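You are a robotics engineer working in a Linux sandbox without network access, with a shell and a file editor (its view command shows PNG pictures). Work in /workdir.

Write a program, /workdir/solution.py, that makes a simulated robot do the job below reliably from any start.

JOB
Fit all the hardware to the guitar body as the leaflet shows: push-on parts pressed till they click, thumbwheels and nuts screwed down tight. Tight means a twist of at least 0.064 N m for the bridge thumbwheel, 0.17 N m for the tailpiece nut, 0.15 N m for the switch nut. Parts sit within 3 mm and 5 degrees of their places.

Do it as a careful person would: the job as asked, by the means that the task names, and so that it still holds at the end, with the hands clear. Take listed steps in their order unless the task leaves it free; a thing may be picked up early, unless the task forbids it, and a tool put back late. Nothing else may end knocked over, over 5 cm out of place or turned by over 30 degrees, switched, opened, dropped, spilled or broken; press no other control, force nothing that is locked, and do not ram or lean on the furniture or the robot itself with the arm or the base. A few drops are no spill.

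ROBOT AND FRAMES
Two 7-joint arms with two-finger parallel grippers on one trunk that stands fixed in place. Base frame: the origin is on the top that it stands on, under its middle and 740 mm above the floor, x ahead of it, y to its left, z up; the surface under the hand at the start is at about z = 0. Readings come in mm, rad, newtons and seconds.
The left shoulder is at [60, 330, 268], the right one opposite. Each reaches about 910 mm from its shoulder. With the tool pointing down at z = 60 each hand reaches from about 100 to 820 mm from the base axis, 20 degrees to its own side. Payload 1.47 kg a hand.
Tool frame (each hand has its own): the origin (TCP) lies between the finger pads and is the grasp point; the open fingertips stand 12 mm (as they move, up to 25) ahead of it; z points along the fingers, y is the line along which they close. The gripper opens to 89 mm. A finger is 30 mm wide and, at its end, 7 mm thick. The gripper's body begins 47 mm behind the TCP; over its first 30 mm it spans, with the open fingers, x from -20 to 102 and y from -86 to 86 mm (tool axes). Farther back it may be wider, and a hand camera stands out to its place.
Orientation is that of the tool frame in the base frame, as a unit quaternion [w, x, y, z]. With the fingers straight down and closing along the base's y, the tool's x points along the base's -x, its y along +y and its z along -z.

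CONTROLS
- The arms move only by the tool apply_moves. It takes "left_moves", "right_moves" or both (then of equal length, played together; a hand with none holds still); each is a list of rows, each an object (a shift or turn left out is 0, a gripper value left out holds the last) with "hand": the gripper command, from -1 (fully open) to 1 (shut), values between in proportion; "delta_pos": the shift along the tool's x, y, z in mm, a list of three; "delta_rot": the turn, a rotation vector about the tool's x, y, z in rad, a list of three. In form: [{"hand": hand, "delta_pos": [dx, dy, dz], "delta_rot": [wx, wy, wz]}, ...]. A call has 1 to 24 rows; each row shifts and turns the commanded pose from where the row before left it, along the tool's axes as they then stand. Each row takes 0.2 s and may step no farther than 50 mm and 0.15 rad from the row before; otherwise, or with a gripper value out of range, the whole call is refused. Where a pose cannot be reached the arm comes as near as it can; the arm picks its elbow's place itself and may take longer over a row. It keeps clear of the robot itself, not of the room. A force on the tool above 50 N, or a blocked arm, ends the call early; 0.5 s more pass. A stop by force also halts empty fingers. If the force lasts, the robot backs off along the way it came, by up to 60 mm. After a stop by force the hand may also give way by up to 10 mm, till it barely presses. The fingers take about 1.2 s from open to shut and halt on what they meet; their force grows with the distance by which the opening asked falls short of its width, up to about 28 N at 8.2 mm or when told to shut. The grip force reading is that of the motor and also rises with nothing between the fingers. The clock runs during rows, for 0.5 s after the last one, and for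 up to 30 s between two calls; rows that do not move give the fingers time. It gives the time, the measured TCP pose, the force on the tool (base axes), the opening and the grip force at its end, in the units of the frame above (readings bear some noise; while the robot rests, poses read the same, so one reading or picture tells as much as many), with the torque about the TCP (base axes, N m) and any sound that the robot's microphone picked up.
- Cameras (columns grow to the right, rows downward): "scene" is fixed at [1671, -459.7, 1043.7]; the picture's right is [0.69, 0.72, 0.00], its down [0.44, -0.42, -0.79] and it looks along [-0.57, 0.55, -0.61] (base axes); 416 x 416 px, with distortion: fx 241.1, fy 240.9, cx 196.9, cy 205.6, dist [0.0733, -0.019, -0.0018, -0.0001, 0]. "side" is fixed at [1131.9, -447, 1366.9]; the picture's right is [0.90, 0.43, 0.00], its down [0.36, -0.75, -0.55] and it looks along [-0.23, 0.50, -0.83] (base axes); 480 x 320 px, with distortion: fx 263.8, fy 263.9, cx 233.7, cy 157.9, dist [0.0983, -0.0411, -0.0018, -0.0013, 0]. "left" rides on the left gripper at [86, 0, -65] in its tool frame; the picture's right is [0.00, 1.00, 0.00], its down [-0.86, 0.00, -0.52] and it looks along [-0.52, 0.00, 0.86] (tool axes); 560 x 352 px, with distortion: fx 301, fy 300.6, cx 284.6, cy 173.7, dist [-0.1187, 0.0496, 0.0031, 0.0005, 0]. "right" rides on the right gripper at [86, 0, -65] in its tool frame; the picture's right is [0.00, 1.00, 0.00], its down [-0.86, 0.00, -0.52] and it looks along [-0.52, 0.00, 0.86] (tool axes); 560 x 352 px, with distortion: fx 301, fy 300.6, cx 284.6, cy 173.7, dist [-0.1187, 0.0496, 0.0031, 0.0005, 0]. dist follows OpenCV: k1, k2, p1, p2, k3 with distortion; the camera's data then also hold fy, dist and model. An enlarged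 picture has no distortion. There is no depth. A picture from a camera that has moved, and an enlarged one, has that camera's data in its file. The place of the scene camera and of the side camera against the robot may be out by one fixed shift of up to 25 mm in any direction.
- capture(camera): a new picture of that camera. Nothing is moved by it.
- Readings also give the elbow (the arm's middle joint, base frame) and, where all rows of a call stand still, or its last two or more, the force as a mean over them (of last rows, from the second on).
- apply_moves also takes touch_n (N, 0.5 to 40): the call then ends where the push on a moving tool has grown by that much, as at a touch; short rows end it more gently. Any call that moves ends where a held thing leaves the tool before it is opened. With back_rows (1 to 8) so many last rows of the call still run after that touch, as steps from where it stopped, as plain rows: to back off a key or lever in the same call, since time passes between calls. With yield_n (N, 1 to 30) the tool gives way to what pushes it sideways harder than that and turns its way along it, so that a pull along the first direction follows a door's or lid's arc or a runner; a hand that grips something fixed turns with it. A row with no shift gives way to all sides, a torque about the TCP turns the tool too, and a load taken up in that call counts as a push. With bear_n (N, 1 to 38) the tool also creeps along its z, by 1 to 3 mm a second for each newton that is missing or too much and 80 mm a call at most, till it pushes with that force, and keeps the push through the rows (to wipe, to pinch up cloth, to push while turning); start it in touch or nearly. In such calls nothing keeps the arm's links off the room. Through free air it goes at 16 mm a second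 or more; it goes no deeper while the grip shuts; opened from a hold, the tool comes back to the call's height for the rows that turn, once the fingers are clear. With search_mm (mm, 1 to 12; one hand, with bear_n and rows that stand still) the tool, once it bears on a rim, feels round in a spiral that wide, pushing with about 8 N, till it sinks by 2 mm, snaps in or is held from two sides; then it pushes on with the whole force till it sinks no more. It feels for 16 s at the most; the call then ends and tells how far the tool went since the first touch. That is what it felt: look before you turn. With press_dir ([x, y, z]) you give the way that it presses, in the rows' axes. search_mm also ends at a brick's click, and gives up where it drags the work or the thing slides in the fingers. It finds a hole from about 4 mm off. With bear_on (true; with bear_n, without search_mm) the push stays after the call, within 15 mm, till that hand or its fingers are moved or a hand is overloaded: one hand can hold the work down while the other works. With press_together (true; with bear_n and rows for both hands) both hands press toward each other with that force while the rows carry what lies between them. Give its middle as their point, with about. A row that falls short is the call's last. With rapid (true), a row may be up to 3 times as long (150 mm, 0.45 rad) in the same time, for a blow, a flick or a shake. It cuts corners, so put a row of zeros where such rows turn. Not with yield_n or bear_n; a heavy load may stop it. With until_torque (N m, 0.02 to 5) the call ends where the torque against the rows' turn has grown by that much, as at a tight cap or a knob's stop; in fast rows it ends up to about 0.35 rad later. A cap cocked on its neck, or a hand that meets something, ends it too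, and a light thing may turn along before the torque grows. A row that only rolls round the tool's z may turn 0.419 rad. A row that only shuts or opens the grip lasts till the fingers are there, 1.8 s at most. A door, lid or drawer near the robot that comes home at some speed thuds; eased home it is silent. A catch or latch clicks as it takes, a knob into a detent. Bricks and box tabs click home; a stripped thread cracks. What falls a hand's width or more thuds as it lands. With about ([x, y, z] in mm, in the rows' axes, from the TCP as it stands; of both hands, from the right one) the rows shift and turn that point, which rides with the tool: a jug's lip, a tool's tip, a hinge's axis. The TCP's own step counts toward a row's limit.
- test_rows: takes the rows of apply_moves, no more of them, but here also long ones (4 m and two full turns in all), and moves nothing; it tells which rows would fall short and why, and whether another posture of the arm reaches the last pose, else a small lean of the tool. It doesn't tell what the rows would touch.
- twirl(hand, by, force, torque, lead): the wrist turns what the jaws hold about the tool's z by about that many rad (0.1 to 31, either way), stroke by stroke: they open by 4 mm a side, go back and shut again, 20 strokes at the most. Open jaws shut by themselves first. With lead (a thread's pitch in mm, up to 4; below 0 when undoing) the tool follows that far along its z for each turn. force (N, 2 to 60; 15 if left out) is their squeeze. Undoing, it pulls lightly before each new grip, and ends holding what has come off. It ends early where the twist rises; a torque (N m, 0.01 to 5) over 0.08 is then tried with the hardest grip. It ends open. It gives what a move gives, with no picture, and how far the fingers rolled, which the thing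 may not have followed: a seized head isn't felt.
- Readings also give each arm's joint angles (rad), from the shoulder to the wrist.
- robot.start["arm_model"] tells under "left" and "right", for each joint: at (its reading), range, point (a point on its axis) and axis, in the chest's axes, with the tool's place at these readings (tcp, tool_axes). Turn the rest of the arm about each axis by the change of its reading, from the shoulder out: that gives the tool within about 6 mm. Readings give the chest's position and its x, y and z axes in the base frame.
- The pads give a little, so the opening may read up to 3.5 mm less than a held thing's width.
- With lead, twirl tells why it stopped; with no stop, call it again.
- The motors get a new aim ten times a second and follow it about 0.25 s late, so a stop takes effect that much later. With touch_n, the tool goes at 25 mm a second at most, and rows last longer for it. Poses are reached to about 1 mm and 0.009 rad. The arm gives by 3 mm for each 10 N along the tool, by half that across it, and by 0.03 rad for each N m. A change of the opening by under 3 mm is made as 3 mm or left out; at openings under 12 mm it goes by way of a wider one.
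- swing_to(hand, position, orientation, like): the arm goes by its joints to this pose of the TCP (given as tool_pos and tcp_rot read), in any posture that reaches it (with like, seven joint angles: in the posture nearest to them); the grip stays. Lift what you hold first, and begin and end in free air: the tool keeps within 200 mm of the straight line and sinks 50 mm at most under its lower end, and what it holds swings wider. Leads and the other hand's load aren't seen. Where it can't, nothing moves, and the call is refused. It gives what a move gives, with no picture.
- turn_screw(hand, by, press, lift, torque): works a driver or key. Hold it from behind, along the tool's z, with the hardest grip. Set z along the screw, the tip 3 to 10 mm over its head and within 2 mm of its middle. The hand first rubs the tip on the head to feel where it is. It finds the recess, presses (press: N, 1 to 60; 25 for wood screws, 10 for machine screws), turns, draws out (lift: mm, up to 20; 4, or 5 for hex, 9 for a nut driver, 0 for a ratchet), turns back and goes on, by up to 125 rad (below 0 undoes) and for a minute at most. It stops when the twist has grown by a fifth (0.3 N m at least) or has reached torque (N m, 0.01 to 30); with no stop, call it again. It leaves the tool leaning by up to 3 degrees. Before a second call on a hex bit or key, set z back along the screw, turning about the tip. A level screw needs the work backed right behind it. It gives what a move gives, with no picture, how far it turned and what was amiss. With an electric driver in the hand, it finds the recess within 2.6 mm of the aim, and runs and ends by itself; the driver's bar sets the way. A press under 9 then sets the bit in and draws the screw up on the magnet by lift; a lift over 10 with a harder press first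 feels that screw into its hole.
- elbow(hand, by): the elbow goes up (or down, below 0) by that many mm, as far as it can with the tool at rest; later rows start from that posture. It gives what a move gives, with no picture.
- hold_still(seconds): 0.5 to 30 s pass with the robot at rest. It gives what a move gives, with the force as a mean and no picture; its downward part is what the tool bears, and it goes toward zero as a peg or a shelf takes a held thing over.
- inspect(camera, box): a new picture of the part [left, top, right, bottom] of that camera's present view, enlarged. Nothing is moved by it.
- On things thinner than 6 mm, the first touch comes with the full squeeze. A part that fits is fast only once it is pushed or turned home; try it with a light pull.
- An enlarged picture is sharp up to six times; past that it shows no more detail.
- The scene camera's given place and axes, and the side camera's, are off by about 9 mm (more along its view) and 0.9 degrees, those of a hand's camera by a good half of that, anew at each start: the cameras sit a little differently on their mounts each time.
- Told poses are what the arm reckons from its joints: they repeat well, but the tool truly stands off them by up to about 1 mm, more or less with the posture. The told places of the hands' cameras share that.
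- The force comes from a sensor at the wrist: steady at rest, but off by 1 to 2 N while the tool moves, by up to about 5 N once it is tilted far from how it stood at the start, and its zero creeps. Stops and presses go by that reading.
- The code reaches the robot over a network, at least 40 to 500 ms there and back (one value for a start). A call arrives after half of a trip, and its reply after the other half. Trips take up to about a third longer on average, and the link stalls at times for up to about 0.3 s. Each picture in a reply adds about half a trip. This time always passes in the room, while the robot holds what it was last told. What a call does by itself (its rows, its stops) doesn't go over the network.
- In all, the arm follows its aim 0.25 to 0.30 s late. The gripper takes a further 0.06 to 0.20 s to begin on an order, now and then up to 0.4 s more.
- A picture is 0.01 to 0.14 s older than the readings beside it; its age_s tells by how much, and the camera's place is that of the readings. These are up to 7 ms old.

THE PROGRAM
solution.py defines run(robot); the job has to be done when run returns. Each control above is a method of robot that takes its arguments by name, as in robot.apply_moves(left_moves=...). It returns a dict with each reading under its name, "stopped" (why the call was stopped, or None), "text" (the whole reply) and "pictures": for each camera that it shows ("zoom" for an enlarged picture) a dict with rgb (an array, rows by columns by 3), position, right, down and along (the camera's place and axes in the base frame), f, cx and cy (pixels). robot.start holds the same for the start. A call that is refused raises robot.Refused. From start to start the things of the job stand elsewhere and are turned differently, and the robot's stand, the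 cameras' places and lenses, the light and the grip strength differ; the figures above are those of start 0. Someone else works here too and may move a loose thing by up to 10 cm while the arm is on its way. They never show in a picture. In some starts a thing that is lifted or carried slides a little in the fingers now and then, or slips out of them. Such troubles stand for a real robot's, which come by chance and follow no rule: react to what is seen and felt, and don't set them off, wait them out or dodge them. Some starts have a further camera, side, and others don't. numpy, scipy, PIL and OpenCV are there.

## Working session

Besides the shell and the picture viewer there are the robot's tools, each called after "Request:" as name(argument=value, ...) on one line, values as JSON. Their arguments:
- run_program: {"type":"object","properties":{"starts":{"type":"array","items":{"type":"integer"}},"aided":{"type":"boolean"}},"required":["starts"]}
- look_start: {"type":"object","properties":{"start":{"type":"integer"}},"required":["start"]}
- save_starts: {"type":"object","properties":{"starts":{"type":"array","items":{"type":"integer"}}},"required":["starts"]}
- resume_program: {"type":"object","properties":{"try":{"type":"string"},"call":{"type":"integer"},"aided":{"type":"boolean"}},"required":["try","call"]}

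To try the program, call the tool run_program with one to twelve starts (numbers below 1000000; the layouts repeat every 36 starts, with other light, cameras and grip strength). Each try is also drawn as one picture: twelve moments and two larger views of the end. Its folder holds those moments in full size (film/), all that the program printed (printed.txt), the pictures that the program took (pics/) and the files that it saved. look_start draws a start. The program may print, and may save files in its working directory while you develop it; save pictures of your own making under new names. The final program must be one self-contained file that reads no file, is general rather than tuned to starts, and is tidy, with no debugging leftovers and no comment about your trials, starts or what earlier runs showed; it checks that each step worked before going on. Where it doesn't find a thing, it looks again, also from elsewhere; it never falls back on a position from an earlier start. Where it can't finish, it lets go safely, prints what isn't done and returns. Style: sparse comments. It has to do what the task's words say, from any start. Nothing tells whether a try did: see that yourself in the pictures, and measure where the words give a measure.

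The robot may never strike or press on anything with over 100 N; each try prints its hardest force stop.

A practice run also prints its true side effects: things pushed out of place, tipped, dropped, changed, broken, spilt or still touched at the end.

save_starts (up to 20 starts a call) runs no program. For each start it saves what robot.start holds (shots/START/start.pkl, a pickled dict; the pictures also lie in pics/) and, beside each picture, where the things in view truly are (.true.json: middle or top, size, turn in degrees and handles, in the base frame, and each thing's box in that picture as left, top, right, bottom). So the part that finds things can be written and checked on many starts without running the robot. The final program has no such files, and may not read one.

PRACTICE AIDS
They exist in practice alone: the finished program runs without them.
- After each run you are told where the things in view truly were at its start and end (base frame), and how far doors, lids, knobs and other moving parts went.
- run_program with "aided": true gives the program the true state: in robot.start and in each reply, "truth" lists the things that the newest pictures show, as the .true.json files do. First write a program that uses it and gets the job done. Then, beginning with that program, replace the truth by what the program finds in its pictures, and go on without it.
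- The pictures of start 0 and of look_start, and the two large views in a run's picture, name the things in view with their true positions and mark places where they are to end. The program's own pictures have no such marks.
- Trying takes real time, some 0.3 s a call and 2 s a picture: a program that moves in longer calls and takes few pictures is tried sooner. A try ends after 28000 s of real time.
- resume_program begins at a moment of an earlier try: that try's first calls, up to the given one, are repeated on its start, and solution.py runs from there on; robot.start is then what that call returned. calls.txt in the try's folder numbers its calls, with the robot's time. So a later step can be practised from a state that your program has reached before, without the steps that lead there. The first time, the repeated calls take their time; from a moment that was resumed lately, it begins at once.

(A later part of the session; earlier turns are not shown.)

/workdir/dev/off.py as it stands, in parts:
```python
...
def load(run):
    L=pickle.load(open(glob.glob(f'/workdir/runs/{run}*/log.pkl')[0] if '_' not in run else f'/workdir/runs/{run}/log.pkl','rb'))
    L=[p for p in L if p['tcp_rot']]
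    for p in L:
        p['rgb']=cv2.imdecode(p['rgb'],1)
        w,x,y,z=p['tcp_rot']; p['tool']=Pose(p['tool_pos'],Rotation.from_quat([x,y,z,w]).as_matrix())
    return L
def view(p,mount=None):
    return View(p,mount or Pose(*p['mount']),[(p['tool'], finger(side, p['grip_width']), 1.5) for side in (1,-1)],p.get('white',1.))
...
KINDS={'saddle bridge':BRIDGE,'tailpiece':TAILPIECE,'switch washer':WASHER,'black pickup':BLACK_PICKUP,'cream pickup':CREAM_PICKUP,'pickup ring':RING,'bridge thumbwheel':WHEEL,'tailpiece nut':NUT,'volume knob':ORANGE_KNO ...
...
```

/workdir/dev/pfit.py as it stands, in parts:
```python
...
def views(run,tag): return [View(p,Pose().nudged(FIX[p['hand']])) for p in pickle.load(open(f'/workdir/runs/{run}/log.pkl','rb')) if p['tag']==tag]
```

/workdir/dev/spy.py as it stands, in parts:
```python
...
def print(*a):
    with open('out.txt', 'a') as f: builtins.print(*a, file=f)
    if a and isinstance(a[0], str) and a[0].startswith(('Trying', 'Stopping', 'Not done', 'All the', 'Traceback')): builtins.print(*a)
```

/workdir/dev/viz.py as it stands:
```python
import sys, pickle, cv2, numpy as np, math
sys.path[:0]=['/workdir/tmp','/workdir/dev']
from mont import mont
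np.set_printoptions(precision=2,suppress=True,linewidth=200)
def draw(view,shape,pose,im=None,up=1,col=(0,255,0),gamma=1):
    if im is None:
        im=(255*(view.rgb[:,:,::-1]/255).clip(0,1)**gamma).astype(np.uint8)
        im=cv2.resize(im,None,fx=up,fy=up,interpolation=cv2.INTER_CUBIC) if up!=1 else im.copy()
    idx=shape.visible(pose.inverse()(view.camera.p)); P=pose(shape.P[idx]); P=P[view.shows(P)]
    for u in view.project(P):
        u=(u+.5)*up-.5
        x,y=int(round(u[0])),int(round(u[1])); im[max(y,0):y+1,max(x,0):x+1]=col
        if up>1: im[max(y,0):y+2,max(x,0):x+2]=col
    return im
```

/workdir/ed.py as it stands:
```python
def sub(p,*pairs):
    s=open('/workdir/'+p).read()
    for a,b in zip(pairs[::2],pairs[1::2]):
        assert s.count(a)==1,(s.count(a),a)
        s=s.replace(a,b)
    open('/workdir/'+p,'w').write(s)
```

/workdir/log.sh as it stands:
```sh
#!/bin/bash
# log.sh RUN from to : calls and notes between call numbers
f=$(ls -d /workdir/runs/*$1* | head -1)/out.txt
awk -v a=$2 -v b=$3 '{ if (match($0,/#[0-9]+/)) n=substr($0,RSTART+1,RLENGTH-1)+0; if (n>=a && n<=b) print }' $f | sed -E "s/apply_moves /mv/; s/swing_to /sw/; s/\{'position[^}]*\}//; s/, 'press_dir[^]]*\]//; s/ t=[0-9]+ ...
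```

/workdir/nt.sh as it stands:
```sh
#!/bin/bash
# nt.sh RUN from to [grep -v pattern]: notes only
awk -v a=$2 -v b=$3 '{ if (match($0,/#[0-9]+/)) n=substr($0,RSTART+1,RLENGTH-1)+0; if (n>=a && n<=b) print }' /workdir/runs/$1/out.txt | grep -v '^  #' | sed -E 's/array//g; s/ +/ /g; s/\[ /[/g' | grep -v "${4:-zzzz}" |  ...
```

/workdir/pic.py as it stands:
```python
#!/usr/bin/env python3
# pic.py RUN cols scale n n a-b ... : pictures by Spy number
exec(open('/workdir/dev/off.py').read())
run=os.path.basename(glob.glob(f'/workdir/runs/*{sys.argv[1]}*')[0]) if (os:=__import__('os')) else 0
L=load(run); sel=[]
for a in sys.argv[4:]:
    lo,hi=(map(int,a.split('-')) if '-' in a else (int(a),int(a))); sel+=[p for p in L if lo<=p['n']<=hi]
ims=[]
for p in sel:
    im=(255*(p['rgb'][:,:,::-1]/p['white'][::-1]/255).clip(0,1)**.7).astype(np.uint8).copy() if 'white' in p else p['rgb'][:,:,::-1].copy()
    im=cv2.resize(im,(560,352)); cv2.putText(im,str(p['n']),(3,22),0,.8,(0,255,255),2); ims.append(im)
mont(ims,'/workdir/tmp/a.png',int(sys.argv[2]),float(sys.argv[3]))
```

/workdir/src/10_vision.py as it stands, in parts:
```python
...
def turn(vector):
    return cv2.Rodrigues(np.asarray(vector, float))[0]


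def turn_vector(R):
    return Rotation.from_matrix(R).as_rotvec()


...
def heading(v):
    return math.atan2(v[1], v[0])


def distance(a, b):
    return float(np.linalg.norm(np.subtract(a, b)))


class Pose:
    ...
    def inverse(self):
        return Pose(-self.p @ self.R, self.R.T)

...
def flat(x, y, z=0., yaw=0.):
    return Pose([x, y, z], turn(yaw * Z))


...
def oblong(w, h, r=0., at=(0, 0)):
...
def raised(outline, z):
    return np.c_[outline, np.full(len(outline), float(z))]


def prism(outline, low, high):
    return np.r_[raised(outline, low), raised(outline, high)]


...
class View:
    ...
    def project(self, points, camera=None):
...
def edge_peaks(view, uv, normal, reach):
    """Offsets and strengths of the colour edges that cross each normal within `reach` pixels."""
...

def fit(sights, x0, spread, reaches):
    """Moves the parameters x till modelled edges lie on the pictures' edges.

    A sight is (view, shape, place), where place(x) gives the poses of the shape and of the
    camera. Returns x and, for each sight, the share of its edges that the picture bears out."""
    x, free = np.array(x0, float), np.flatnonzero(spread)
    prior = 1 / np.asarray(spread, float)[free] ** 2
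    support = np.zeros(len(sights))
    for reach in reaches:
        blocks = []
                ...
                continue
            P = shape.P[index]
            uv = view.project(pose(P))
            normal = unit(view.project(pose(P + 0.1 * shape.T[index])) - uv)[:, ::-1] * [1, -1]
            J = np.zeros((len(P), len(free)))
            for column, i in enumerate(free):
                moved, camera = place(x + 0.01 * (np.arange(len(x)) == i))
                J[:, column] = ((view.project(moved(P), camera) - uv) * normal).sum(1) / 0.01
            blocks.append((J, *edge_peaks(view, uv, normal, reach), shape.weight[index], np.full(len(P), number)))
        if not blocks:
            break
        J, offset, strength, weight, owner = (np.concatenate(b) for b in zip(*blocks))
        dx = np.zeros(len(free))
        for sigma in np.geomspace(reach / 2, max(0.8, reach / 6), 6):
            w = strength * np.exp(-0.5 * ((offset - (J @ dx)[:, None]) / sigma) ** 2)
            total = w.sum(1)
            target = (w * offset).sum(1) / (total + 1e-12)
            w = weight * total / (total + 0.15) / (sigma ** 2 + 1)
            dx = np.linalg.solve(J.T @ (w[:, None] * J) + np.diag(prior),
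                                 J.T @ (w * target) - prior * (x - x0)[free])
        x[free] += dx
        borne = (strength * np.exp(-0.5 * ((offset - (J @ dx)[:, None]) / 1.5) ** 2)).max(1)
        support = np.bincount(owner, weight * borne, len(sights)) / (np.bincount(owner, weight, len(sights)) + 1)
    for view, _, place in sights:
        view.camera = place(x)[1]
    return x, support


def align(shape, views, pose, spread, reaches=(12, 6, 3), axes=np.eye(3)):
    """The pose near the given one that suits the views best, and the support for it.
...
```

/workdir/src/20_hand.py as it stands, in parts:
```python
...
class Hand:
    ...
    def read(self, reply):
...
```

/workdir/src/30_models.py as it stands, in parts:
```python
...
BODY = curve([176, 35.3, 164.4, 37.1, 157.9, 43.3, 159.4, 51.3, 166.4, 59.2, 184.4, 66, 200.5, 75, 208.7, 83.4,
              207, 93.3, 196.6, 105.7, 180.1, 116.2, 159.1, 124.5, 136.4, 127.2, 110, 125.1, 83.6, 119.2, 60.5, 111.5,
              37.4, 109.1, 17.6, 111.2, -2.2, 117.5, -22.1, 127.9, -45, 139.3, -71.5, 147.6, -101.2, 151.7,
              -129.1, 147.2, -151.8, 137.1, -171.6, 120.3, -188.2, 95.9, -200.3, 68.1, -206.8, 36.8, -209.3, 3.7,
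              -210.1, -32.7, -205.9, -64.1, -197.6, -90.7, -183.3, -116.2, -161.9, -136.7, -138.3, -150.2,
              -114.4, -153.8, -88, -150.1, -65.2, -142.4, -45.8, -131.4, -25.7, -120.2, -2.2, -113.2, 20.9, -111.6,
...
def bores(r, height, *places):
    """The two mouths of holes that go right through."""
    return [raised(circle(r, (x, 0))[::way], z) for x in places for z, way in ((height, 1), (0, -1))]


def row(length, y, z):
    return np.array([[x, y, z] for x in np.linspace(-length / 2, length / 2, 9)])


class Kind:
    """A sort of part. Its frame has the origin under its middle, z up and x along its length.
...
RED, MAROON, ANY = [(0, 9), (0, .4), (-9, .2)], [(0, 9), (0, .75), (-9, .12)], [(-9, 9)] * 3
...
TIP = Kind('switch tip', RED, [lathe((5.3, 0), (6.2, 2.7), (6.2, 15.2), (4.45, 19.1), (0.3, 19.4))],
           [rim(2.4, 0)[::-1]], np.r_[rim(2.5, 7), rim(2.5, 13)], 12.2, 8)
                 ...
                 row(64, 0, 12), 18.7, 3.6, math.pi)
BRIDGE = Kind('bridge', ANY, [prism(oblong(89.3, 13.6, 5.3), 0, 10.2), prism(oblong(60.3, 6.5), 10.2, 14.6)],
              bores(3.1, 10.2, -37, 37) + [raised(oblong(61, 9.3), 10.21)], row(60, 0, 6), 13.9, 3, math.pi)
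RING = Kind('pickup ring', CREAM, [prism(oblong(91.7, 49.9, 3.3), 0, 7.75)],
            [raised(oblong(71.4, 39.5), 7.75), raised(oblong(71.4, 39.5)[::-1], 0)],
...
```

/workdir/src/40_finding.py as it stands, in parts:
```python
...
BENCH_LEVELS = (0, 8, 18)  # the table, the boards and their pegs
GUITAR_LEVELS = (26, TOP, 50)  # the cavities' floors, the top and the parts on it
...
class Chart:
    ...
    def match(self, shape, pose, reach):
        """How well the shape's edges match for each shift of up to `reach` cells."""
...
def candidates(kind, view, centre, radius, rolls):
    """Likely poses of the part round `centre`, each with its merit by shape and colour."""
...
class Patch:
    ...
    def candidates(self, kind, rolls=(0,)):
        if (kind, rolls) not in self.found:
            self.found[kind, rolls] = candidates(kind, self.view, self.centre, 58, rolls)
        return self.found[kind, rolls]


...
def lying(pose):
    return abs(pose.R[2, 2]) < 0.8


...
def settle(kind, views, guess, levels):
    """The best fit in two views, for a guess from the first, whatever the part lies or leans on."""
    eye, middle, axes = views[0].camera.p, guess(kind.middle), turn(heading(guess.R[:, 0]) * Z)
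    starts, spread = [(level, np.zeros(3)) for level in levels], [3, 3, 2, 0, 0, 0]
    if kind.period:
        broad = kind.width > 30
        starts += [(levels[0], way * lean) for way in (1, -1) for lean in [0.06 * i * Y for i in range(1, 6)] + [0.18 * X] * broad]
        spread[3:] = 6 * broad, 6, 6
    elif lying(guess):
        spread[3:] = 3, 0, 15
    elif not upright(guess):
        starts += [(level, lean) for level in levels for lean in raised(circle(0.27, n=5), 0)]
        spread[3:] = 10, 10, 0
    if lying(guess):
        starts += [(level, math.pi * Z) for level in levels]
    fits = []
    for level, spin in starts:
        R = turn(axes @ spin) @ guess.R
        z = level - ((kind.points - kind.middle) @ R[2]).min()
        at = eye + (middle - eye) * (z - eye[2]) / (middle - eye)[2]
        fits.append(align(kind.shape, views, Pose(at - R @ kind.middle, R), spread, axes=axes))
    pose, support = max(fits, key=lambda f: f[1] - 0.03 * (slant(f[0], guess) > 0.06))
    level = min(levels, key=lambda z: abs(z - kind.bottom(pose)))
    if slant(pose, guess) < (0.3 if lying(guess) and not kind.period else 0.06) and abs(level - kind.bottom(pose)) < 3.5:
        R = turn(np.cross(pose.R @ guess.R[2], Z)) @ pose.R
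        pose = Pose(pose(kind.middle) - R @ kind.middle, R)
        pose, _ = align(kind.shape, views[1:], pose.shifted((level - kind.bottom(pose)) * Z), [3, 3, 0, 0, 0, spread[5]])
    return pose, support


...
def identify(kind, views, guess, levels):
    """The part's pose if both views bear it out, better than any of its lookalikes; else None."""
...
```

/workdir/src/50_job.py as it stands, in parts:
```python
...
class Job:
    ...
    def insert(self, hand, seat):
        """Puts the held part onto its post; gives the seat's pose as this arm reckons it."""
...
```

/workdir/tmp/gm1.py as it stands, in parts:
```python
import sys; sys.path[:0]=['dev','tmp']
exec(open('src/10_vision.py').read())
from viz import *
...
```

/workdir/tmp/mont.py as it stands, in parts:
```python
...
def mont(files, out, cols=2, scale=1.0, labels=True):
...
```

```bash
cd /workdir && cat > tmp/b1.py <<'E'
exec(open('/workdir/dev/off.py').read())
ims=[]
for run,ns,c in (('022_start0',(427,431),[337,301,0]),('022_start45',(326,330),[406,379,0]),('022_start45',(349,353),[537,-45,42])):
    L={p['n']:p for p in load(run)}
    vs=[view(L[n]) for n in ns]
    g=candidates(BRIDGE,vs[0],np.array(c,float),25,BRIDGE.rolls)[0]
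    pose,s=settle(BRIDGE,vs,g[1],(0,8,18) if c[2]<20 else (42,))
    print(g[0],pose.p,s)
    for v in vs:
        a=(255*(v.rgb[:,:,::-1]/255).clip(0,1)**.6).astype(np.uint8)
        uv=v.project(pose(BRIDGE.points)); lo=np.maximum(uv.min(0)-40,0).astype(int); hi=(uv.max(0)+40).astype(int)
        b=draw(v,BRIDGE.shape,pose,gamma=.6)
        for im in (a,b):
            im=im[lo[1]:hi[1],lo[0]:hi[0]]; s=min(400/im.shape[1],400/im.shape[0]); im=cv2.resize(im,None,fx=s,fy=s,interpolation=cv2.INTER_CUBIC)
            o=np.zeros((400,400,3),np.uint8); o[:im.shape[0],:im.shape[1]]=im[:400,:400]; ims.append(o)
mont(ims,'/workdir/tmp/a.png',4,1)
E
export OMP_NUM_THREADS=1 OPENBLAS_NUM_THREADS=1; python3 tmp/b1.py
```

```text
0.799185199731119 [330.94 301.23  24.8 ] 0.5486168791995298
0.9438312775775489 [404.99 371.58   6.8 ] 0.8792822611456245
0.7371921391773634 [546.42 -29.99  50.97] 0.6895938929045762
```

View /workdir/tmp/a.png

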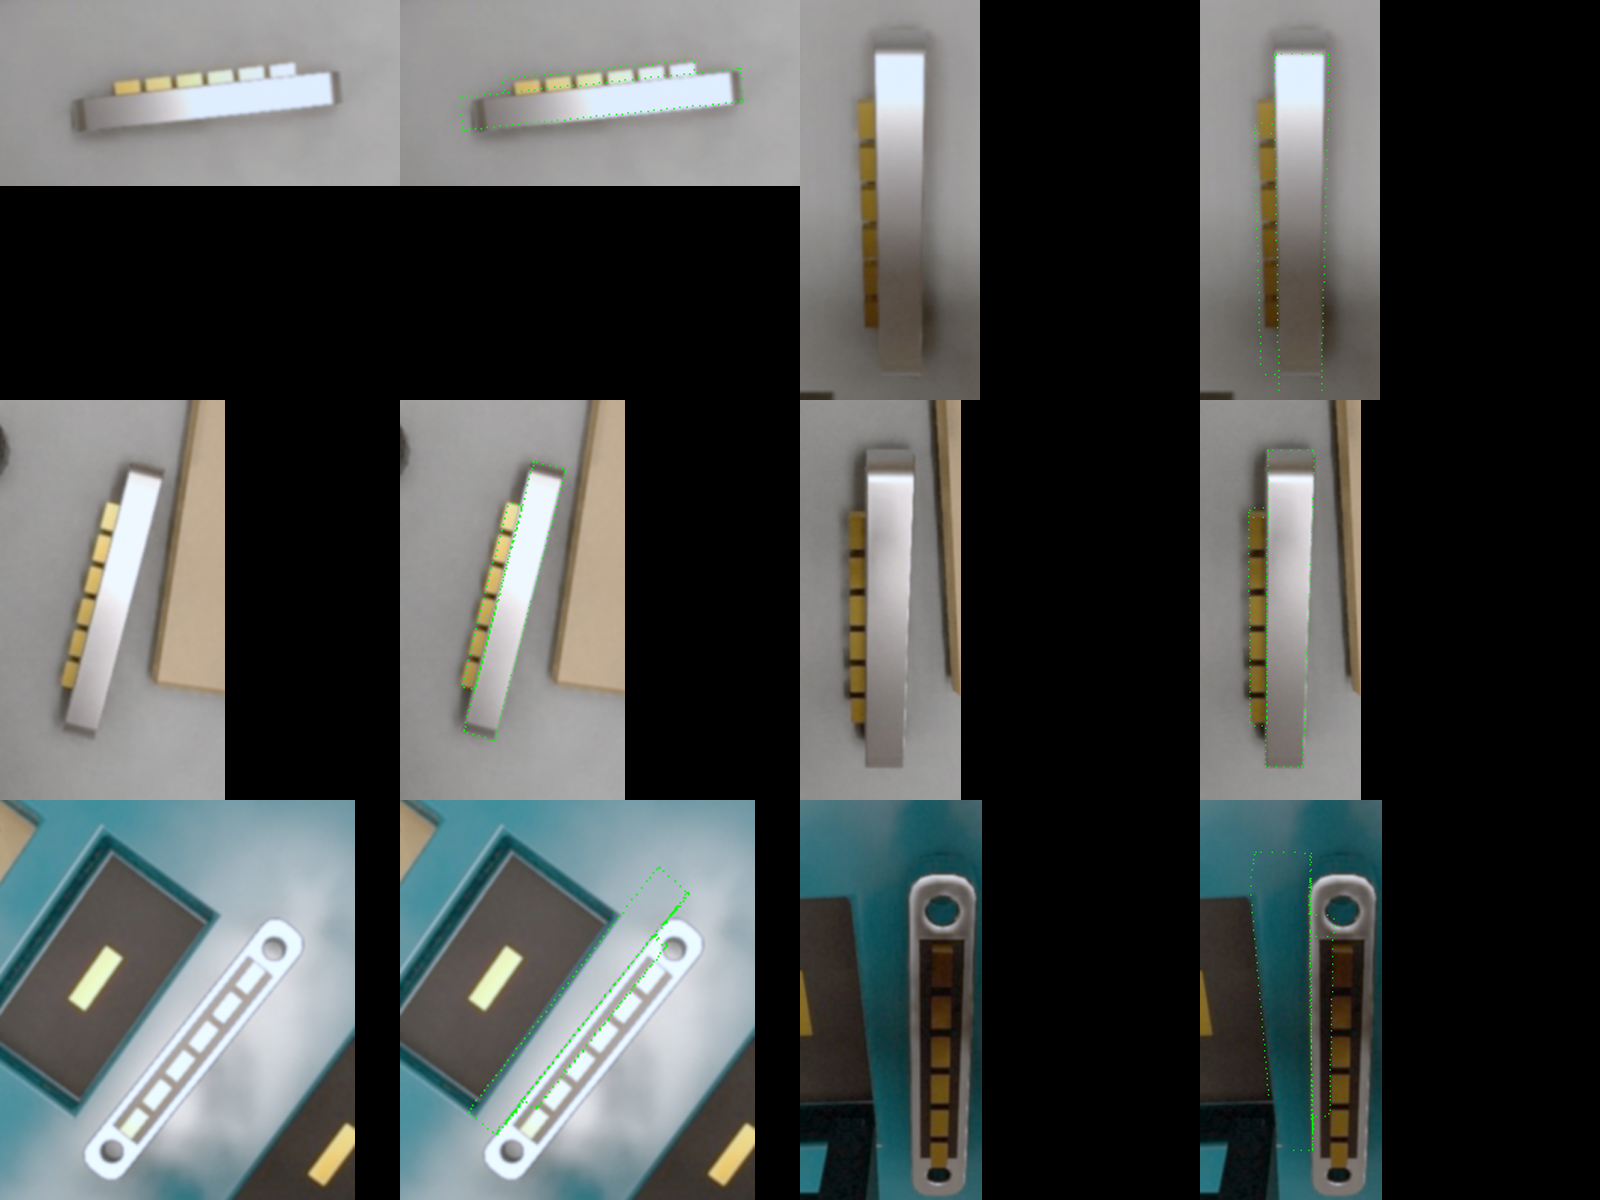

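```bash
cd /workdir && cat > tmp/b2.py <<'E'
exec(open('/workdir/dev/off.py').read())
L={p['n']:p for p in load('022_start0')}
vs=[view(L[n]) for n in (427,431)]
g=candidates(BRIDGE,vs[0],np.array([337,301,0.]),25,BRIDGE.rolls)[0][1]
print(g(BRIDGE.middle), turn_vector(g.R))
for lv in (0,8,18):
    pose,s=settle(BRIDGE,vs,g,(lv,)); print(lv,pose(BRIDGE.middle),s,[align(BRIDGE.shape,[v],pose,[3,3,0,0,0,3],(12,6,3))[0](BRIDGE.middle) for v in vs])
print(L[427]['tool'].p,L[431]['tool'].p,L[427]['mount'][0],turn_vector(L[427]['mount'][1]), L[427]['joint angles'], L[431]['joint angles'])
print(vs[0].camera.p,vs[1].camera.p)
E
python3 tmp/b2.py; ls runs | tr '\n' ' '
```

```text
[332.95 301.43   1.6 ] [ 1.21 -1.21 -1.21]
0 [334.29 299.45   6.8 ] 0.48851402637915003 [array([332.95, 299.04,   6.8 ]), array([334.29, 299.47,   6.8 ])]
8 [337.62 300.37  16.09] 0.5523020750401842 [array([337.3 , 300.28,  16.09]), array([338.26, 300.39,  16.09])]
18 [338.24 301.23  24.8 ] 0.5486168791995298 [array([337.19, 301.61,  24.8 ]), array([338.24, 301.22,  24.8 ])]
[286.1 304.5 264.4] [332.4 301.9 113.2] [-2.51  1.71 12.76] [-0.    0.   -0.01] [0.106, -1.454, 0.007, 2.96, 0.005, 1.187, 0.002] [0.126, -0.515, -0.03, 2.876, -0.016, 0.778, -1.457]
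[333.16 300.82 347.87] [335.41 223.04 168.75]
003_start3 004_start0 005_start0 006_start0 007_start0 008_start0 009_start0 010_start0 011_start0 012_start0 013_start0 014_start0 014_start1 014_start13 014_start14 014_start2 014_start22 014_start23 014_start27 014_start3 014_start4 014_start5 014_start9 015_start2 016_start14 017_start108 017_start13 017_start22 017_start27 017_start4 017_start65 017_start9 018_start63 019_start36 019_start43 019_start44 019_start48 019_start52 019_start59 020_start0 021_start0 021_start14 021_start27 021_start4 022_start0 022_start27 022_start40 022_start45 022_start50 022_start58 
```

```bash
cd /workdir && cp -r src tmp/src022 && cat > tmp/e.py <<'E'
import sys; sys.path.insert(0,'/workdir')
from ed import sub
sub('src/30_models.py',
"""BRIDGE = Kind('bridge', ANY, [prism(oblong(89.3, 13.6, 5.3), 0, 10.2), prism(oblong(60.3, 6.5), 10.2, 14.6)],
              bores(3.1, 10.2, -37, 37) + [raised(oblong(61, 9.3), 10.21)], row(60, 0, 6), 13.9, 3, math.pi)
""",
"""SADDLES = [prism(oblong(8.5, 6.5, at=(x, 0)), 10.2, 14.6) for x in np.linspace(-26, 26, 6)]
BRIDGE = Kind('bridge', ANY, [prism(oblong(89.3, 13.6, 5.3), 0, 10.2)] + SADDLES,
              bores(3.1, 10.2, -37, 37) + [raised(oblong(61, 9.3), 10.21)], row(60, 0, 6), 13.9, 3, math.pi)
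BRIDGE.shape.weight *= 1.5 - np.abs(BRIDGE.shape.T[:, 0])  # its long edges are like any board's
""")
sub('src/40_finding.py',
"""        z = level - ((kind.points - kind.middle) @ R[2]).min()
        at = eye + (middle - eye) * (z - eye[2]) / (middle - eye)[2]
        fits.append(align(kind.shape, views, Pose(at - R @ kind.middle, R), spread, axes=axes))
""",
"""        z = level - ((kind.points - core) @ R[2]).min()
        at = eye + (middle - eye) * (z - eye[2]) / (middle - eye)[2]
        fits.append(align(kind.shape, views, Pose(at - R @ core, R), spread, axes=axes))
""",
"""    eye, middle, axes = views[0].camera.p, guess(kind.middle), turn(heading(guess.R[:, 0]) * Z)
""",
"""    core = kind.base / 2 * Z
    eye, middle, axes = views[0].camera.p, guess(core), turn(heading(guess.R[:, 0]) * Z)
""")
E
python3 tmp/e.py; cat > tmp/b3.py <<'E'
exec(open('/workdir/dev/off.py').read())
import re
ims=[]
def note(*a): print('   ',*a)
for run in ('020_start0','022_start0','022_start45','022_start58','022_start40','022_start50','022_start27'):
    L={p['n']:p for p in load(run)}
    txt=open(f'/workdir/runs/{run}/out.txt').read().split('\n'); ab=None
    for l in txt:
        m=re.match(r'#(\d+) above',l)
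        if m: ab=int(m[1])
        m=re.match(r'#(\d+) identify bridge (\S+) \[.*?\] \[(.*?)\]',l)
        if m:
            n=int(m[1]); c=np.array(m[3].split(),float); vs=[view(L[ab]),view(L[n])]
            c[2]=42 if c[2]>40 else 4
            C=candidates(BRIDGE,vs[0],c,25,BRIDGE.rolls)
            print(run,n,'was',m[2],[(round(m,2),int(lying(p))) for m,p in C[:3]],end='')
            if C: identify(BRIDGE,vs,C[0][1],(0,8,18) if c[2]<20 else (26,42,50))
            else: print()
E
python3 tmp/b3.py
```

```text
020_start0 209 was 0.71 []
020_start0 231 was 0.68 [(0.71, 0), (0.62, 0), (0.61, 0)]    identify bridge 0.68 [0.26] [525.5  -9.7  49.3] tilt 0.0
022_start0 431 was 0.56 [(0.89, 1), (0.72, 1), (0.35, 0)]    identify bridge 0.66 [] [338.46 300.1    6.8 ] tilt 1.57
022_start0 440 was 0.35 []
022_start0 443 was 0.46 [(0.25, 1)]    identify bridge 0.25 [] [ 637.44 -282.89    6.8 ] tilt 1.57
022_start0 450 was 0.63 [(0.3, 0), (0.22, 1), (0.22, 1)]    identify bridge 0.29 [0.36] [ 512.57 -301.86   19.95] tilt 0.01
022_start0 464 was 0.61 [(0.57, 1), (0.24, 1), (0.19, 1)]    identify bridge 0.55 [] [ 512.55 -302.18   18.75] tilt 1.57
022_start0 478 was 0.61 [(0.61, 1), (0.22, 1), (0.18, 1)]    identify bridge 0.46 [] [ 513.32 -301.68   14.8 ] tilt 1.57
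022_start0 492 was 0.59 [(0.58, 1), (0.57, 1), (0.57, 1)]    identify bridge 0.55 [] [ 513.19 -309.05   14.8 ] tilt 1.57
022_start0 506 was 0.62 [(0.6, 1), (0.29, 0)]    identify bridge 0.61 [] [ 512.13 -308.85   20.33] tilt 1.57
022_start0 520 was 0.65 [(0.57, 1), (0.27, 0)]    identify bridge 0.57 [] [ 512.75 -308.99   18.73] tilt 1.57
022_start45 330 was 0.88 [(0.94, 1), (0.38, 0), (0.35, 1)]    identify bridge 0.87 [] [406.17 378.82   6.8 ] tilt 1.57
022_start45 353 was 0.69 [(0.77, 0), (0.6, 0), (0.58, 1)]    identify bridge 0.69 [0.24] [536.32 -45.47  49.3 ] tilt 0.0
022_start58 405 was 0.63 [(0.59, 1), (0.55, 1), (0.52, 1)]    identify bridge 0.54 [] [497.47 363.66  24.8 ] tilt 1.57
022_start58 419 was 0.7 [(0.63, 1), (0.38, 1), (0.35, 1)]    identify bridge 0.58 [] [510.68 363.66   6.8 ] tilt 1.57
022_start58 435 was 0.6 [(0.54, 1), (0.36, 0), (0.29, 1)]    identify bridge 0.53 [] [501.45 363.76  20.35] tilt 1.57
022_start58 449 was 0.58 [(0.56, 1), (0.26, 1), (0.25, 1)]    identify bridge 0.54 [] [471.39 363.9    3.79] tilt 1.57
022_start58 463 was 0.67 [(0.58, 1), (0.53, 1), (0.51, 1)]    identify bridge 0.6 [] [457.94 363.83   6.8 ] tilt 1.57
022_start58 477 was 0.6 [(0.55, 1), (0.54, 1), (0.52, 1)]    identify bridge 0.54 [] [452.3  363.56   4.62] tilt 1.57
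022_start40 243 was 0.71 [(0.69, 0), (0.59, 1), (0.45, 0)]    identify bridge 0.69 [0.2] [369.83 326.48  15.5 ] tilt 0.14
022_start50 342 was 0.72 [(0.74, 0), (0.64, 1), (0.62, 1)]    identify bridge 0.73 [0.21] [350.29 322.99  12.7 ] tilt 0.11
022_start27 325 was 0.7 [(0.79, 0), (0.65, 1), (0.62, 0)]    identify bridge 0.72 [0.22] [400.44 254.54  15.3 ] tilt 0.0
```

```bash
cd /workdir && cat tmp/p5.py; echo ------; cat tmp/f1.py
```

```text
__name__='x'; exec(open('tmp/p1.py').read()); __name__='__main__'
NOTES=[]
def note(*a): NOTES.append(a)
def one(run):
    out=[]
    for k,c,a,b in pairs(run):
        V=[small(a,c),small(b,c)]; t=time.time()
        m,g=candidates(k,V[0],np.r_[c[:2]+[5,-4],4.],30,ROLLS.get(k,(0,)))[0]
        p=identify(k,V,g,BENCH_LEVELS); n=NOTES[-1]
        out.append((run,k.name,c,n[4]-c,n[2],max(n[3],default=0),n[6],p is not None,time.time()-t,m))
        if k is TIP and p: cv2.imwrite(f'tmp/tip_{run}_{len(out)}.png',np.hstack([cv2.resize(draw(v,k.shape,p,gamma=.7),(560,352)) for v in V]))
    return out
from multiprocessing import Pool
with Pool(2) as P: R=[r for x in P.map(one,PAIRS) for r in x]
for k in KINDS.values():
    a=[r for r in R if r[1]==k.name]
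    if not a: continue
    e=np.array([r[3] for r in a])
    print(f'{k.name:14s}',sum(r[7] for r in a),len(a),'err',e.mean(0),np.abs(e).max(0),'merit',min(r[4] for r in a),'margin %.2f'%min(r[4]-r[5] for r in a),'lead %.2f'%min(r[9] for r in a),'tilt',sorted(r[6] for r in a)[-4:],f't={np.mean([r[8] for r in a]):.2f}')
------
exec(open('/workdir/dev/off.py').read())
import re
NAMES={k.name:k for k in KINDS.values()}; NOTES=[]
def note(*a): NOTES.append(a)
for run in ('021_start0','021_start27','021_start4'):
    P={p['n']:p for p in load(run)}; out=[]
    for line in open(f'/workdir/runs/{run}/out.txt'):
        m=re.match(r'#(\d+) guitar \[(.*?)\] (\S+)',line)
        if m: g=flat(*np.array(m[2].split(),float),math.radians(float(m[3])))
        m=re.match(r'#(\d+) identify (.*?) ([\d.]+) \[.*?\] \[(.*?)\] tilt ([\d.]+)',line)
        if m and float(m[3])<.55:
            n=int(m[1]); k=NAMES[m[2]]; c=np.array(m[4].split(),float); V=[view(P[max(q for q in P if q<n)]),view(P[n])]
            on=cv2.pointPolygonTest(BODY.astype(np.float32), g.inverse()(c)[:2].tolist(), True)>0
            C=candidates(k,V[0],np.r_[c[:2],42 if on else 8],25,(0,math.pi/2))
            for mm,gs in C[:2]:
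                identify(k,V,gs,GUITAR_LEVELS if on else BENCH_LEVELS); a=NOTES[-1]
                if a[2]>.47 and a[2]>max(a[3],default=0): out.append((n,k.name,round(mm,2),a[2],a[4].round().tolist(),a[6]))
    print(run,out)
```

```bash
cd /workdir && cat > tmp/e.py <<'E'
import sys; sys.path.insert(0,'/workdir')
from ed import sub
sub('src/30_models.py',"""BRIDGE.shape.weight *= 1.5 - np.abs(BRIDGE.shape.T[:, 0])  # its long edges are like any board's
""","")
sub('src/10_vision.py',
"""            blocks.append((J, *edge_peaks(view, uv, normal, reach), shape.weight[index], np.full(len(P), number)))
""",
"""            blocks.append((J, *edge_peaks(view, uv, normal, reach), normal, shape.weight[index], np.full(len(P), number)))
""",
"J, offset, strength, weight, owner = (","J, offset, strength, normal, weight, owner = (",
"""        support = np.bincount(owner, weight * borne, len(sights)) / (np.bincount(owner, weight, len(sights)) + 1)
""",
"""        support = np.array([backing(normal[mine], weight[mine], borne[mine]) for mine in owner == np.c_[:len(sights)]])
""",
"""def fit(sights, x0, spread, reaches):
""",
"""def backing(normal, weight, borne):
    \"\"\"The share of the edges that a picture bears out; little if those all run one way, like a board's.\"\"\"
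    found, modelled = (normal.T * weight * borne) @ normal, (normal.T * weight) @ normal + np.eye(2) / 2
    return math.sqrt(max(0, np.linalg.det(found) / np.linalg.det(modelled)))


def fit(sights, x0, spread, reaches):
""")
E
python3 tmp/e.py; cat > tmp/id1.py <<'E'
exec(open('/workdir/dev/off.py').read())
import re
NAMES={k.name:k for k in KINDS.values()}; NOTES=[]
def note(*a): NOTES.append(a)
def one(run):
    P={p['n']:p for p in load(run)}; out=[]; lines=open(f'/workdir/runs/{run}/out.txt').read().split('\n'); g=flat(520,0,0,1.57)
    for i,line in enumerate(lines):
        m=re.match(r'#(\d+) guitar \[(.*?)\] (\S+)',line)
        if m: g=flat(*np.array(m[2].split(),float),math.radians(float(m[3])))
        m=re.match(r'#(\d+) above',line)
        if m: ab=int(m[1])
        m=re.match(r'#(\d+) identify (.*?) ([\d.]+) \[(.*?)\] \[(.*?)\] tilt ([\d.]+)',line)
        if m:
            n=int(m[1]); k=NAMES[m[2]]; c=np.array(m[5].split(),float); V=[view(P[ab]),view(P[n])]
            true=float(m[3])>max([.56]+[float(x) for x in m[4].split()])
            if k is BRIDGE and run in ('022_start0','022_start58'): true=n==431
            on=cv2.pointPolygonTest(BODY.astype(np.float32), g.inverse()(c)[:2].tolist(), True)>0
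            C=candidates(k,V[0],np.r_[c[:2],42 if on else 8],12 if true else 25,k.rolls if (not true or k in (TIP,BRIDGE)) else (0,))
            best=(0,0,0,None)
            for mm,gs in C[:1 if true else 2]:
                p=identify(k,V,gs,GUITAR_LEVELS if on else BENCH_LEVELS); a=NOTES[-1]
                if true or a[2]>max(a[3],default=0): best=max(best,(a[2],mm,a[2]-max(a[3],default=0),distance(a[4],c)),key=lambda b:b[0])
            out.append((run,n,k.name,true,float(m[3]),*best))
    return out
from multiprocessing import Pool
with Pool(2) as P: R=[r for x in P.map(one,sys.argv[1:],1) for r in x]
for k in KINDS.values():
    a=sorted((r for r in R if r[2]==k.name and r[3]),key=lambda r:r[5]); b=sorted((r for r in R if r[2]==k.name and not r[3]),key=lambda r:-r[5])
    if a: print(f'{k.name:14s} n={len(a)} old {min(r[4] for r in a):.2f}/{np.mean([r[4] for r in a]):.2f} new',[(r[0][-2:],r[1],r[5]) for r in a[:3]],f'{np.mean([r[5] for r in a]):.2f} lead {min(r[6] for r in a):.2f} margin {min(r[7] for r in a):.2f} moved {max(r[8] or 0 for r in a):.1f}','| false',[(r[4],r[5]) for r in b[:3]])
E
time python3 tmp/id1.py 022_start0 022_start27 022_start40 022_start45 022_start50 022_start58 021_start0 021_start27 021_start4 021_start14
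```

```text
bridge         n=8 old 0.56/0.71 new [('t0', 431, 0.66), ('40', 243, 0.72), ('45', 353, 0.74)] 0.75 lead 0.41 margin 0.51 moved 18.0 | false [(0.65, 0.4), (0.59, 0.39), (0.62, 0.39)]
tailpiece      n=13 old 0.73/0.82 new [('45', 147, 0.73), ('58', 144, 0.76), ('t4', 131, 0.76)] 0.82 lead 0.32 margin 0.50 moved 0.7 | false []
switch washer  n=5 old 0.59/0.73 new [('50', 600, np.float64(0.57)), ('45', 583, np.float64(0.63)), ('t4', 583, np.float64(0.76))] 0.73 lead 0.97 margin 0.57 moved 0.0 | false [(0.34, np.float64(0.34)), (0.49, np.float64(0.25)), (0.22, np.float64(0.25))]
black pickup   n=7 old 0.79/0.81 new [('14', 427, 0.78), ('27', 417, 0.82), ('40', 310, 0.82)] 0.82 lead 0.84 margin 0.35 moved 0.5 | false []
cream pickup   n=7 old 0.80/0.82 new [('45', 383, np.float64(0.79)), ('27', 364, np.float64(0.81)), ('27', 383, np.float64(0.81))] 0.81 lead 0.83 margin 0.33 moved 0.1 | false []
pickup ring    n=12 old 0.88/0.93 new [('27', 487, np.float64(0.89)), ('t4', 472, np.float64(0.89)), ('50', 483, np.float64(0.91))] 0.93 lead 0.81 margin 0.89 moved 0.0 | false []
thumbwheel     n=25 old 0.65/0.83 new [('t4', 58, 0.62), ('50', 58, 0.66), ('27', 94, 0.67)] 0.82 lead 0.70 margin 0.01 moved 0.2 | false [(0.45, 0.53), (0.46, 0.52), (0.46, 0.51)]
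tailpiece nut  n=31 old 0.57/0.71 new [('58', 266, 0.39), ('58', 245, 0.43), ('50', 303, 0.53)] 0.66 lead 0.45 margin -0.21 moved 9.0 | false [(0.36, 0.72), (0.53, 0.59), (0.45, 0.51)]
orange knob    n=16 old 0.63/0.77 new [('t4', 1065, 0.58), ('t4', 1109, 0.61), ('50', 914, 0.69)] 0.74 lead 0.76 margin 0.26 moved 0.6 | false []
black knob     n=20 old 0.63/0.76 new [('t4', 940, 0.58), ('40', 625, 0.64), ('50', 794, 0.68)] 0.75 lead 0.75 margin 0.12 moved 0.3 | false []
switch nut     n=5 old 0.76/0.80 new [('50', 633, 0.77), ('14', 656, 0.77), ('45', 614, 0.82)] 0.80 lead 0.88 margin 0.19 moved 0.8 | false []
switch tip     n=12 old 0.63/0.79 new [('50', 690, 0.61), ('14', 715, 0.68), ('40', 531, 0.76)] 0.79 lead 0.68 margin 0.61 moved 0.1 | false []
pickguard      n=7 old 0.78/0.88 new [('50', 564, 0.75), ('45', 542, 0.86), ('40', 416, 0.88)] 0.86 lead 0.86 margin 0.75 moved 0.1 | false []
real	0m32.216s
user	1m2.672s
sys	0m0.577s
```

```bash
cd /workdir && sed -i "s/| cut -c1-200/| sed -E \"s\/\\\\['stops so far[^]]*\\\\]\/\/\" | cut -c1-200/" log.sh && ./nt.sh 022_start50 140 310 'grip own'; ./log.sh 022_start50 290 316
```

```text
#142 guitar [538.05 24.45 -0.59] 88.03 support 0.83
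#142 check proud [0.01 -0.04 -0.4 ] support 0.79 colour 1.0
#142 == tailpiece nut [-124. 41. 55.5]
#142 lead tailpiece nut [572.43 363.83 -8.02] 0.69
#146 above [(0.48, ([573., 364., 2.]))]
#151 identify tailpiece nut 0.45 [0.36 0.33 0.16 0.16 0.88] [573.74 364.83 8. ] tilt 0.0
#151 lead tailpiece nut [457.12 309.1 47.07] 0.62
#154 above [(0.51, ([463., 304., 55.]))]
#158 identify tailpiece nut 0.59 [0.45 0.45 0.27 0.27 0.41] [465.02 303.53 16. ] tilt 0.0
Trying again: the left hand was stopped on its way (stopped in row 4 (left hand): the held thing left the tool; the commanded pose is now th
#168 above [(0.37, ([495., 195., 58.])), (0.27, ([498., 193., 42.])), (0.24, ([478., 203., 54.]))]
#172 identify tailpiece nut 0.32 [0.32 0.3 0.32 0.21 0.3 ] [501.28 193.65 11.55] tilt 2.66
#176 lead tailpiece nut [462.93 359.05 8.23] 0.7
#178 above [(0.58, ([461., 362., 9.])), (0.47, ([463., 357., 20.]))]
#182 identify tailpiece nut 0.69 [0.42 0.42 0.28 0.28 0.42] [462.95 360.11 16. ] tilt 0.0
#191 held [0.59 -0.12 1.06] -0.0 0.63 [1.09 -0.1 0.52] -0.01 0.65
#191 guitar [539.28 24.45 -0.76] 87.98 support 0.74
#194 probe [-2.93 -2.73] off [0.53 3.66] proud 4.3
#196 probe [0. 0.] off [-0.17 0. ] proud 2.8
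#199 eased 0.5
#212 guitar [538.89 24.57 -0.62] 88.08 support 0.8
#212 check proud [0.13 0.05 -0.21] support 0.78 colour 1.0
#212 == tailpiece nut [-124. -41. 55.5]
#212 lead tailpiece nut [572.43 363.83 -8.02] 0.54
#216 above [(0.49, ([573., 364., 1.]))]
#221 identify tailpiece nut 0.46 [0.38 0.34 0.18 0.17 0.9 ] [573.9 364.73 8. ] tilt 0.0
#221 lead tailpiece nut [502.89 303.38 51.53] 0.39
#224 above [(0.31, ([513., 308., 62.]))]
#228 identify tailpiece nut 0.24 [0.28 0.13 0.15 0.16 0.16] [515.74 310.51 16. ] tilt 0.0
#228 lead tailpiece nut [619.34 93.81 2.6 ] 0.38
#231 above [(0.27, ([618., 121., -14.]))]
#231 lead tailpiece nut [610.9 -116.72 5.95] 0.36
#234 above []
#234 lead tailpiece nut [617.85 117.89 40.11] 0.33
#238 above []
#241 find guitar [539.19 25.39 0. ] 0.85
#261 lead tailpiece nut [350.15 326.12 11.78] 0.68
#263 above [(0.57, ([330., 327., 37.])), (0.28, ([340., 325., 30.])), (0.27, ([360., 325., 35.]))]
#267 identify tailpiece nut 0.49 [] [328.48 323.96 19.2 ] tilt 1.57
#267 lead tailpiece nut [370.01 325.89 14.28] 0.65
#270 above [(0.56, ([370., 324., 20.])), (0.52, ([382., 350., 35.])), (0.4, ([387., 322., -7.]))]
#274 identify tailpiece nut 0.52 [] [369.37 325.16 19.2 ] tilt 1.57
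#279 identify tailpiece nut 0.32 [] [382.08 351. 29.2 ] tilt 1.57
#279 lead tailpiece nut [547.99 14.88 43.27] 0.59
#283 above [(0.51, ([543., 15., 55.])), (0.37, ([567., -4., 64.])), (0.35, ([567., 5., 63.]))]
#287 identify tailpiece nut 0.46 [] [542.52 17.71 53.2 ] tilt 1.57
#292 identify tailpiece nut 0.3 [] [568.75 -7.03 32.66] tilt 1.62
#292 lead tailpiece nut [463.37 259.55 8.97] 0.58
#296 above [(0.51, ([467., 249., 16.])), (0.5, ([466., 252., 13.])), (0.39, ([443., 273., 26.]))]
#300 identify tailpiece nut 0.53 [0.5 0.4 0.33 0.33 0.43] [466.22 250.8 3.61] tilt 3.09
#303 identify tailpiece nut 0.59 [0.48 0.44 0.29 0.29 0.44] [465.28 249.04 8. ] tilt 0.0
 #290 swr p=[566.3,-4.2,164.7] F=[-0.3,-0.3,0.3] w=32.4 
 #291 mvr p=[567.3,-3.2,115.2] F=[-0.2,0.0,0.7] w=32.4 
#292 identify tailpiece nut 0.3 [] [568.75 -7.03 32.66] tilt 1.62
#292 lead tailpiece nut [463.37 259.55 8.97] 0.58
 #293 mvr p=[566.8,-3.7,163.7] F=[-0.4,-0.5,-0.1] w=32.4 
 #294 swr p=[379.7,-430.4,260.1] F=[-0.6,-0.6,0.3] w=32.4 
 #295 swl p=[413.3,268.5,174.1] F=[-0.4,0.5,0.4] w=32.4 
#296 above [(0.51,([467.,249.,16.])),(0.5,([466.,252.,13.])),(0.39,([443.,273.,26.]))]
#296 grip own 0 crowd 1.39 strain 0.07 roll 1.22
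 #297 mvl p=[413.3,268.7,174.2] F=[-0.1,0.4,0.2] w=32.4 
 #298 swl p=[467.1,249.8,165.4] F=[0.0,0.6,0.2] w=32.4 
 #299 mvl p=[466.4,249.1,113.2] F=[-0.2,0.6,0.5] w=32.4 
#300 identify tailpiece nut 0.53 [0.5 0.4 0.33 0.33 0.43] [466.22 250.8 3.61] tilt 3.09
#300 grip own 0.15 crowd 1.05 strain 0.11 roll 1.51
 #301 mvl p=[466.4,249.1,113.5] F=[-0.2,0.6,0.4] w=32.4 
 #302 mvl p=[466.0,252.7,113.4] F=[-0.4,0.6,0.2] w=32.4 
#303 identify tailpiece nut 0.59 [0.48 0.44 0.29 0.29 0.44] [465.28 249.04 8. ] tilt 0.0
#303 grip own 0.0 crowd 1.03 strain 0.09 roll -1.37
 #304 mvl p=[466.1,252.6,113.6] F=[-0.4,0.4,0.3] w=32.4 
 #305 mvl p=[464.9,248.9,114.0] F=[-0.4,0.5,0.2] w=32.4 
 #306 mvl p=[466.1,248.1,64.4] F=[-0.4,0.3,0.0] w=35.7 STOP:row 2 the force on the tool passed its limit at 78 N (the readings are from after the stop) 
 #307 mvl T p=[464.2,250.0,27.2] F=[-0.2,0.6,0.2] w=35.7 
 #308 mvl p=[463.1,250.1,26.8] F=[-3.4,2.3,1.8] w=22.5 g=27.8 
 #309 mvl p=[463.9,250.2,115.3] F=[-0.4,0.5,0.1] w=22.5 g=28.2 
 #310 mvl p=[576.4,-98.8,115.7] F=[-0.2,0.5,-0.1] w=22.5 g=27.9 
#312 held [-0.83 -0.27 -1.22] 0.0 0.6 [-3.28 -0.4 0.78] -0.01 0.65
#312 guitar [538.88 24.97 -0.42] 87.97 support 0.79
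 #313 mvl p=[575.9,-100.6,100.0] F=[-0.2,0.5,0.0] w=22.5 g=28.1 
 #314 mvl p=[571.7,-103.2,92.6] F=[-0.1,0.7,-0.4] w=22.5 g=28.0 
 #315 mvl T p=[572.0,-103.3,91.7] F=[-0.2,0.4,0.4] w=22.5 g=28.0 STOP:row 5 touch 
#315 probe [-2.93 -2.73] off [-0.12 4.25] proud 6.2
 #316 mvl p=[574.3,-101.1,93.3] F=[-0.3,0.6,-0.5] w=22.5 g=27.4 
```

```bash
cd /workdir && ./log.sh 022_start50 158 168; ./pic.py 022_start50 3 0.9 154 158 178 182 296 300 303 263 267 270 274 168
```

```text
#158 identify tailpiece nut 0.59 [0.45 0.45 0.27 0.27 0.41] [465.02 303.53 16. ] tilt 0.0
#158 grip own 0.0 crowd 0.14 strain 0.0 roll 0.07
 #159 mvl p=[462.4,303.4,114.6] F=[-0.2,0.3,0.0] w=32.4 
 #160 mvl p=[465.1,303.8,113.9] F=[-0.3,0.3,0.0] w=32.4 
 #161 mvl p=[465.9,303.4,57.7] F=[-0.3,0.0,0.2] w=32.4 
 #162 mvl T p=[464.6,303.3,34.8] F=[-0.5,0.1,0.2] w=32.4 
 #163 mvl p=[464.8,303.4,35.0] F=[-0.3,0.1,0.3] w=22.8 g=28.1 
 #164 mvl p=[464.1,303.4,115.5] F=[-0.4,0.1,-0.4] w=22.8 g=27.9 
 #165 mvl p=[472.5,193.8,115.4] F=[-0.4,0.2,0.0] w=0.0 g=22.9 STOP:row 4 the held thing left the tool ['heard: thud']
Trying again: the left hand was stopped on its way (stopped in row 4 (left hand): the held thing left the tool; the commanded pose is now the measured one).
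 #166 mvl p=[471.7,193.8,164.5] F=[-0.6,0.2,0.1] w=0.0 g=22.4 
 #167 swl p=[424.5,210.0,207.1] F=[-0.5,-0.4,0.2] w=0.0 g=22.4 
#168 above [(0.37,([495.,195.,58.])),(0.27,([498.,193.,42.])),(0.24,([478.,203.,54.]))]
#168 grip own 0 crowd 1.46 strain 0.0 roll 0.29
```

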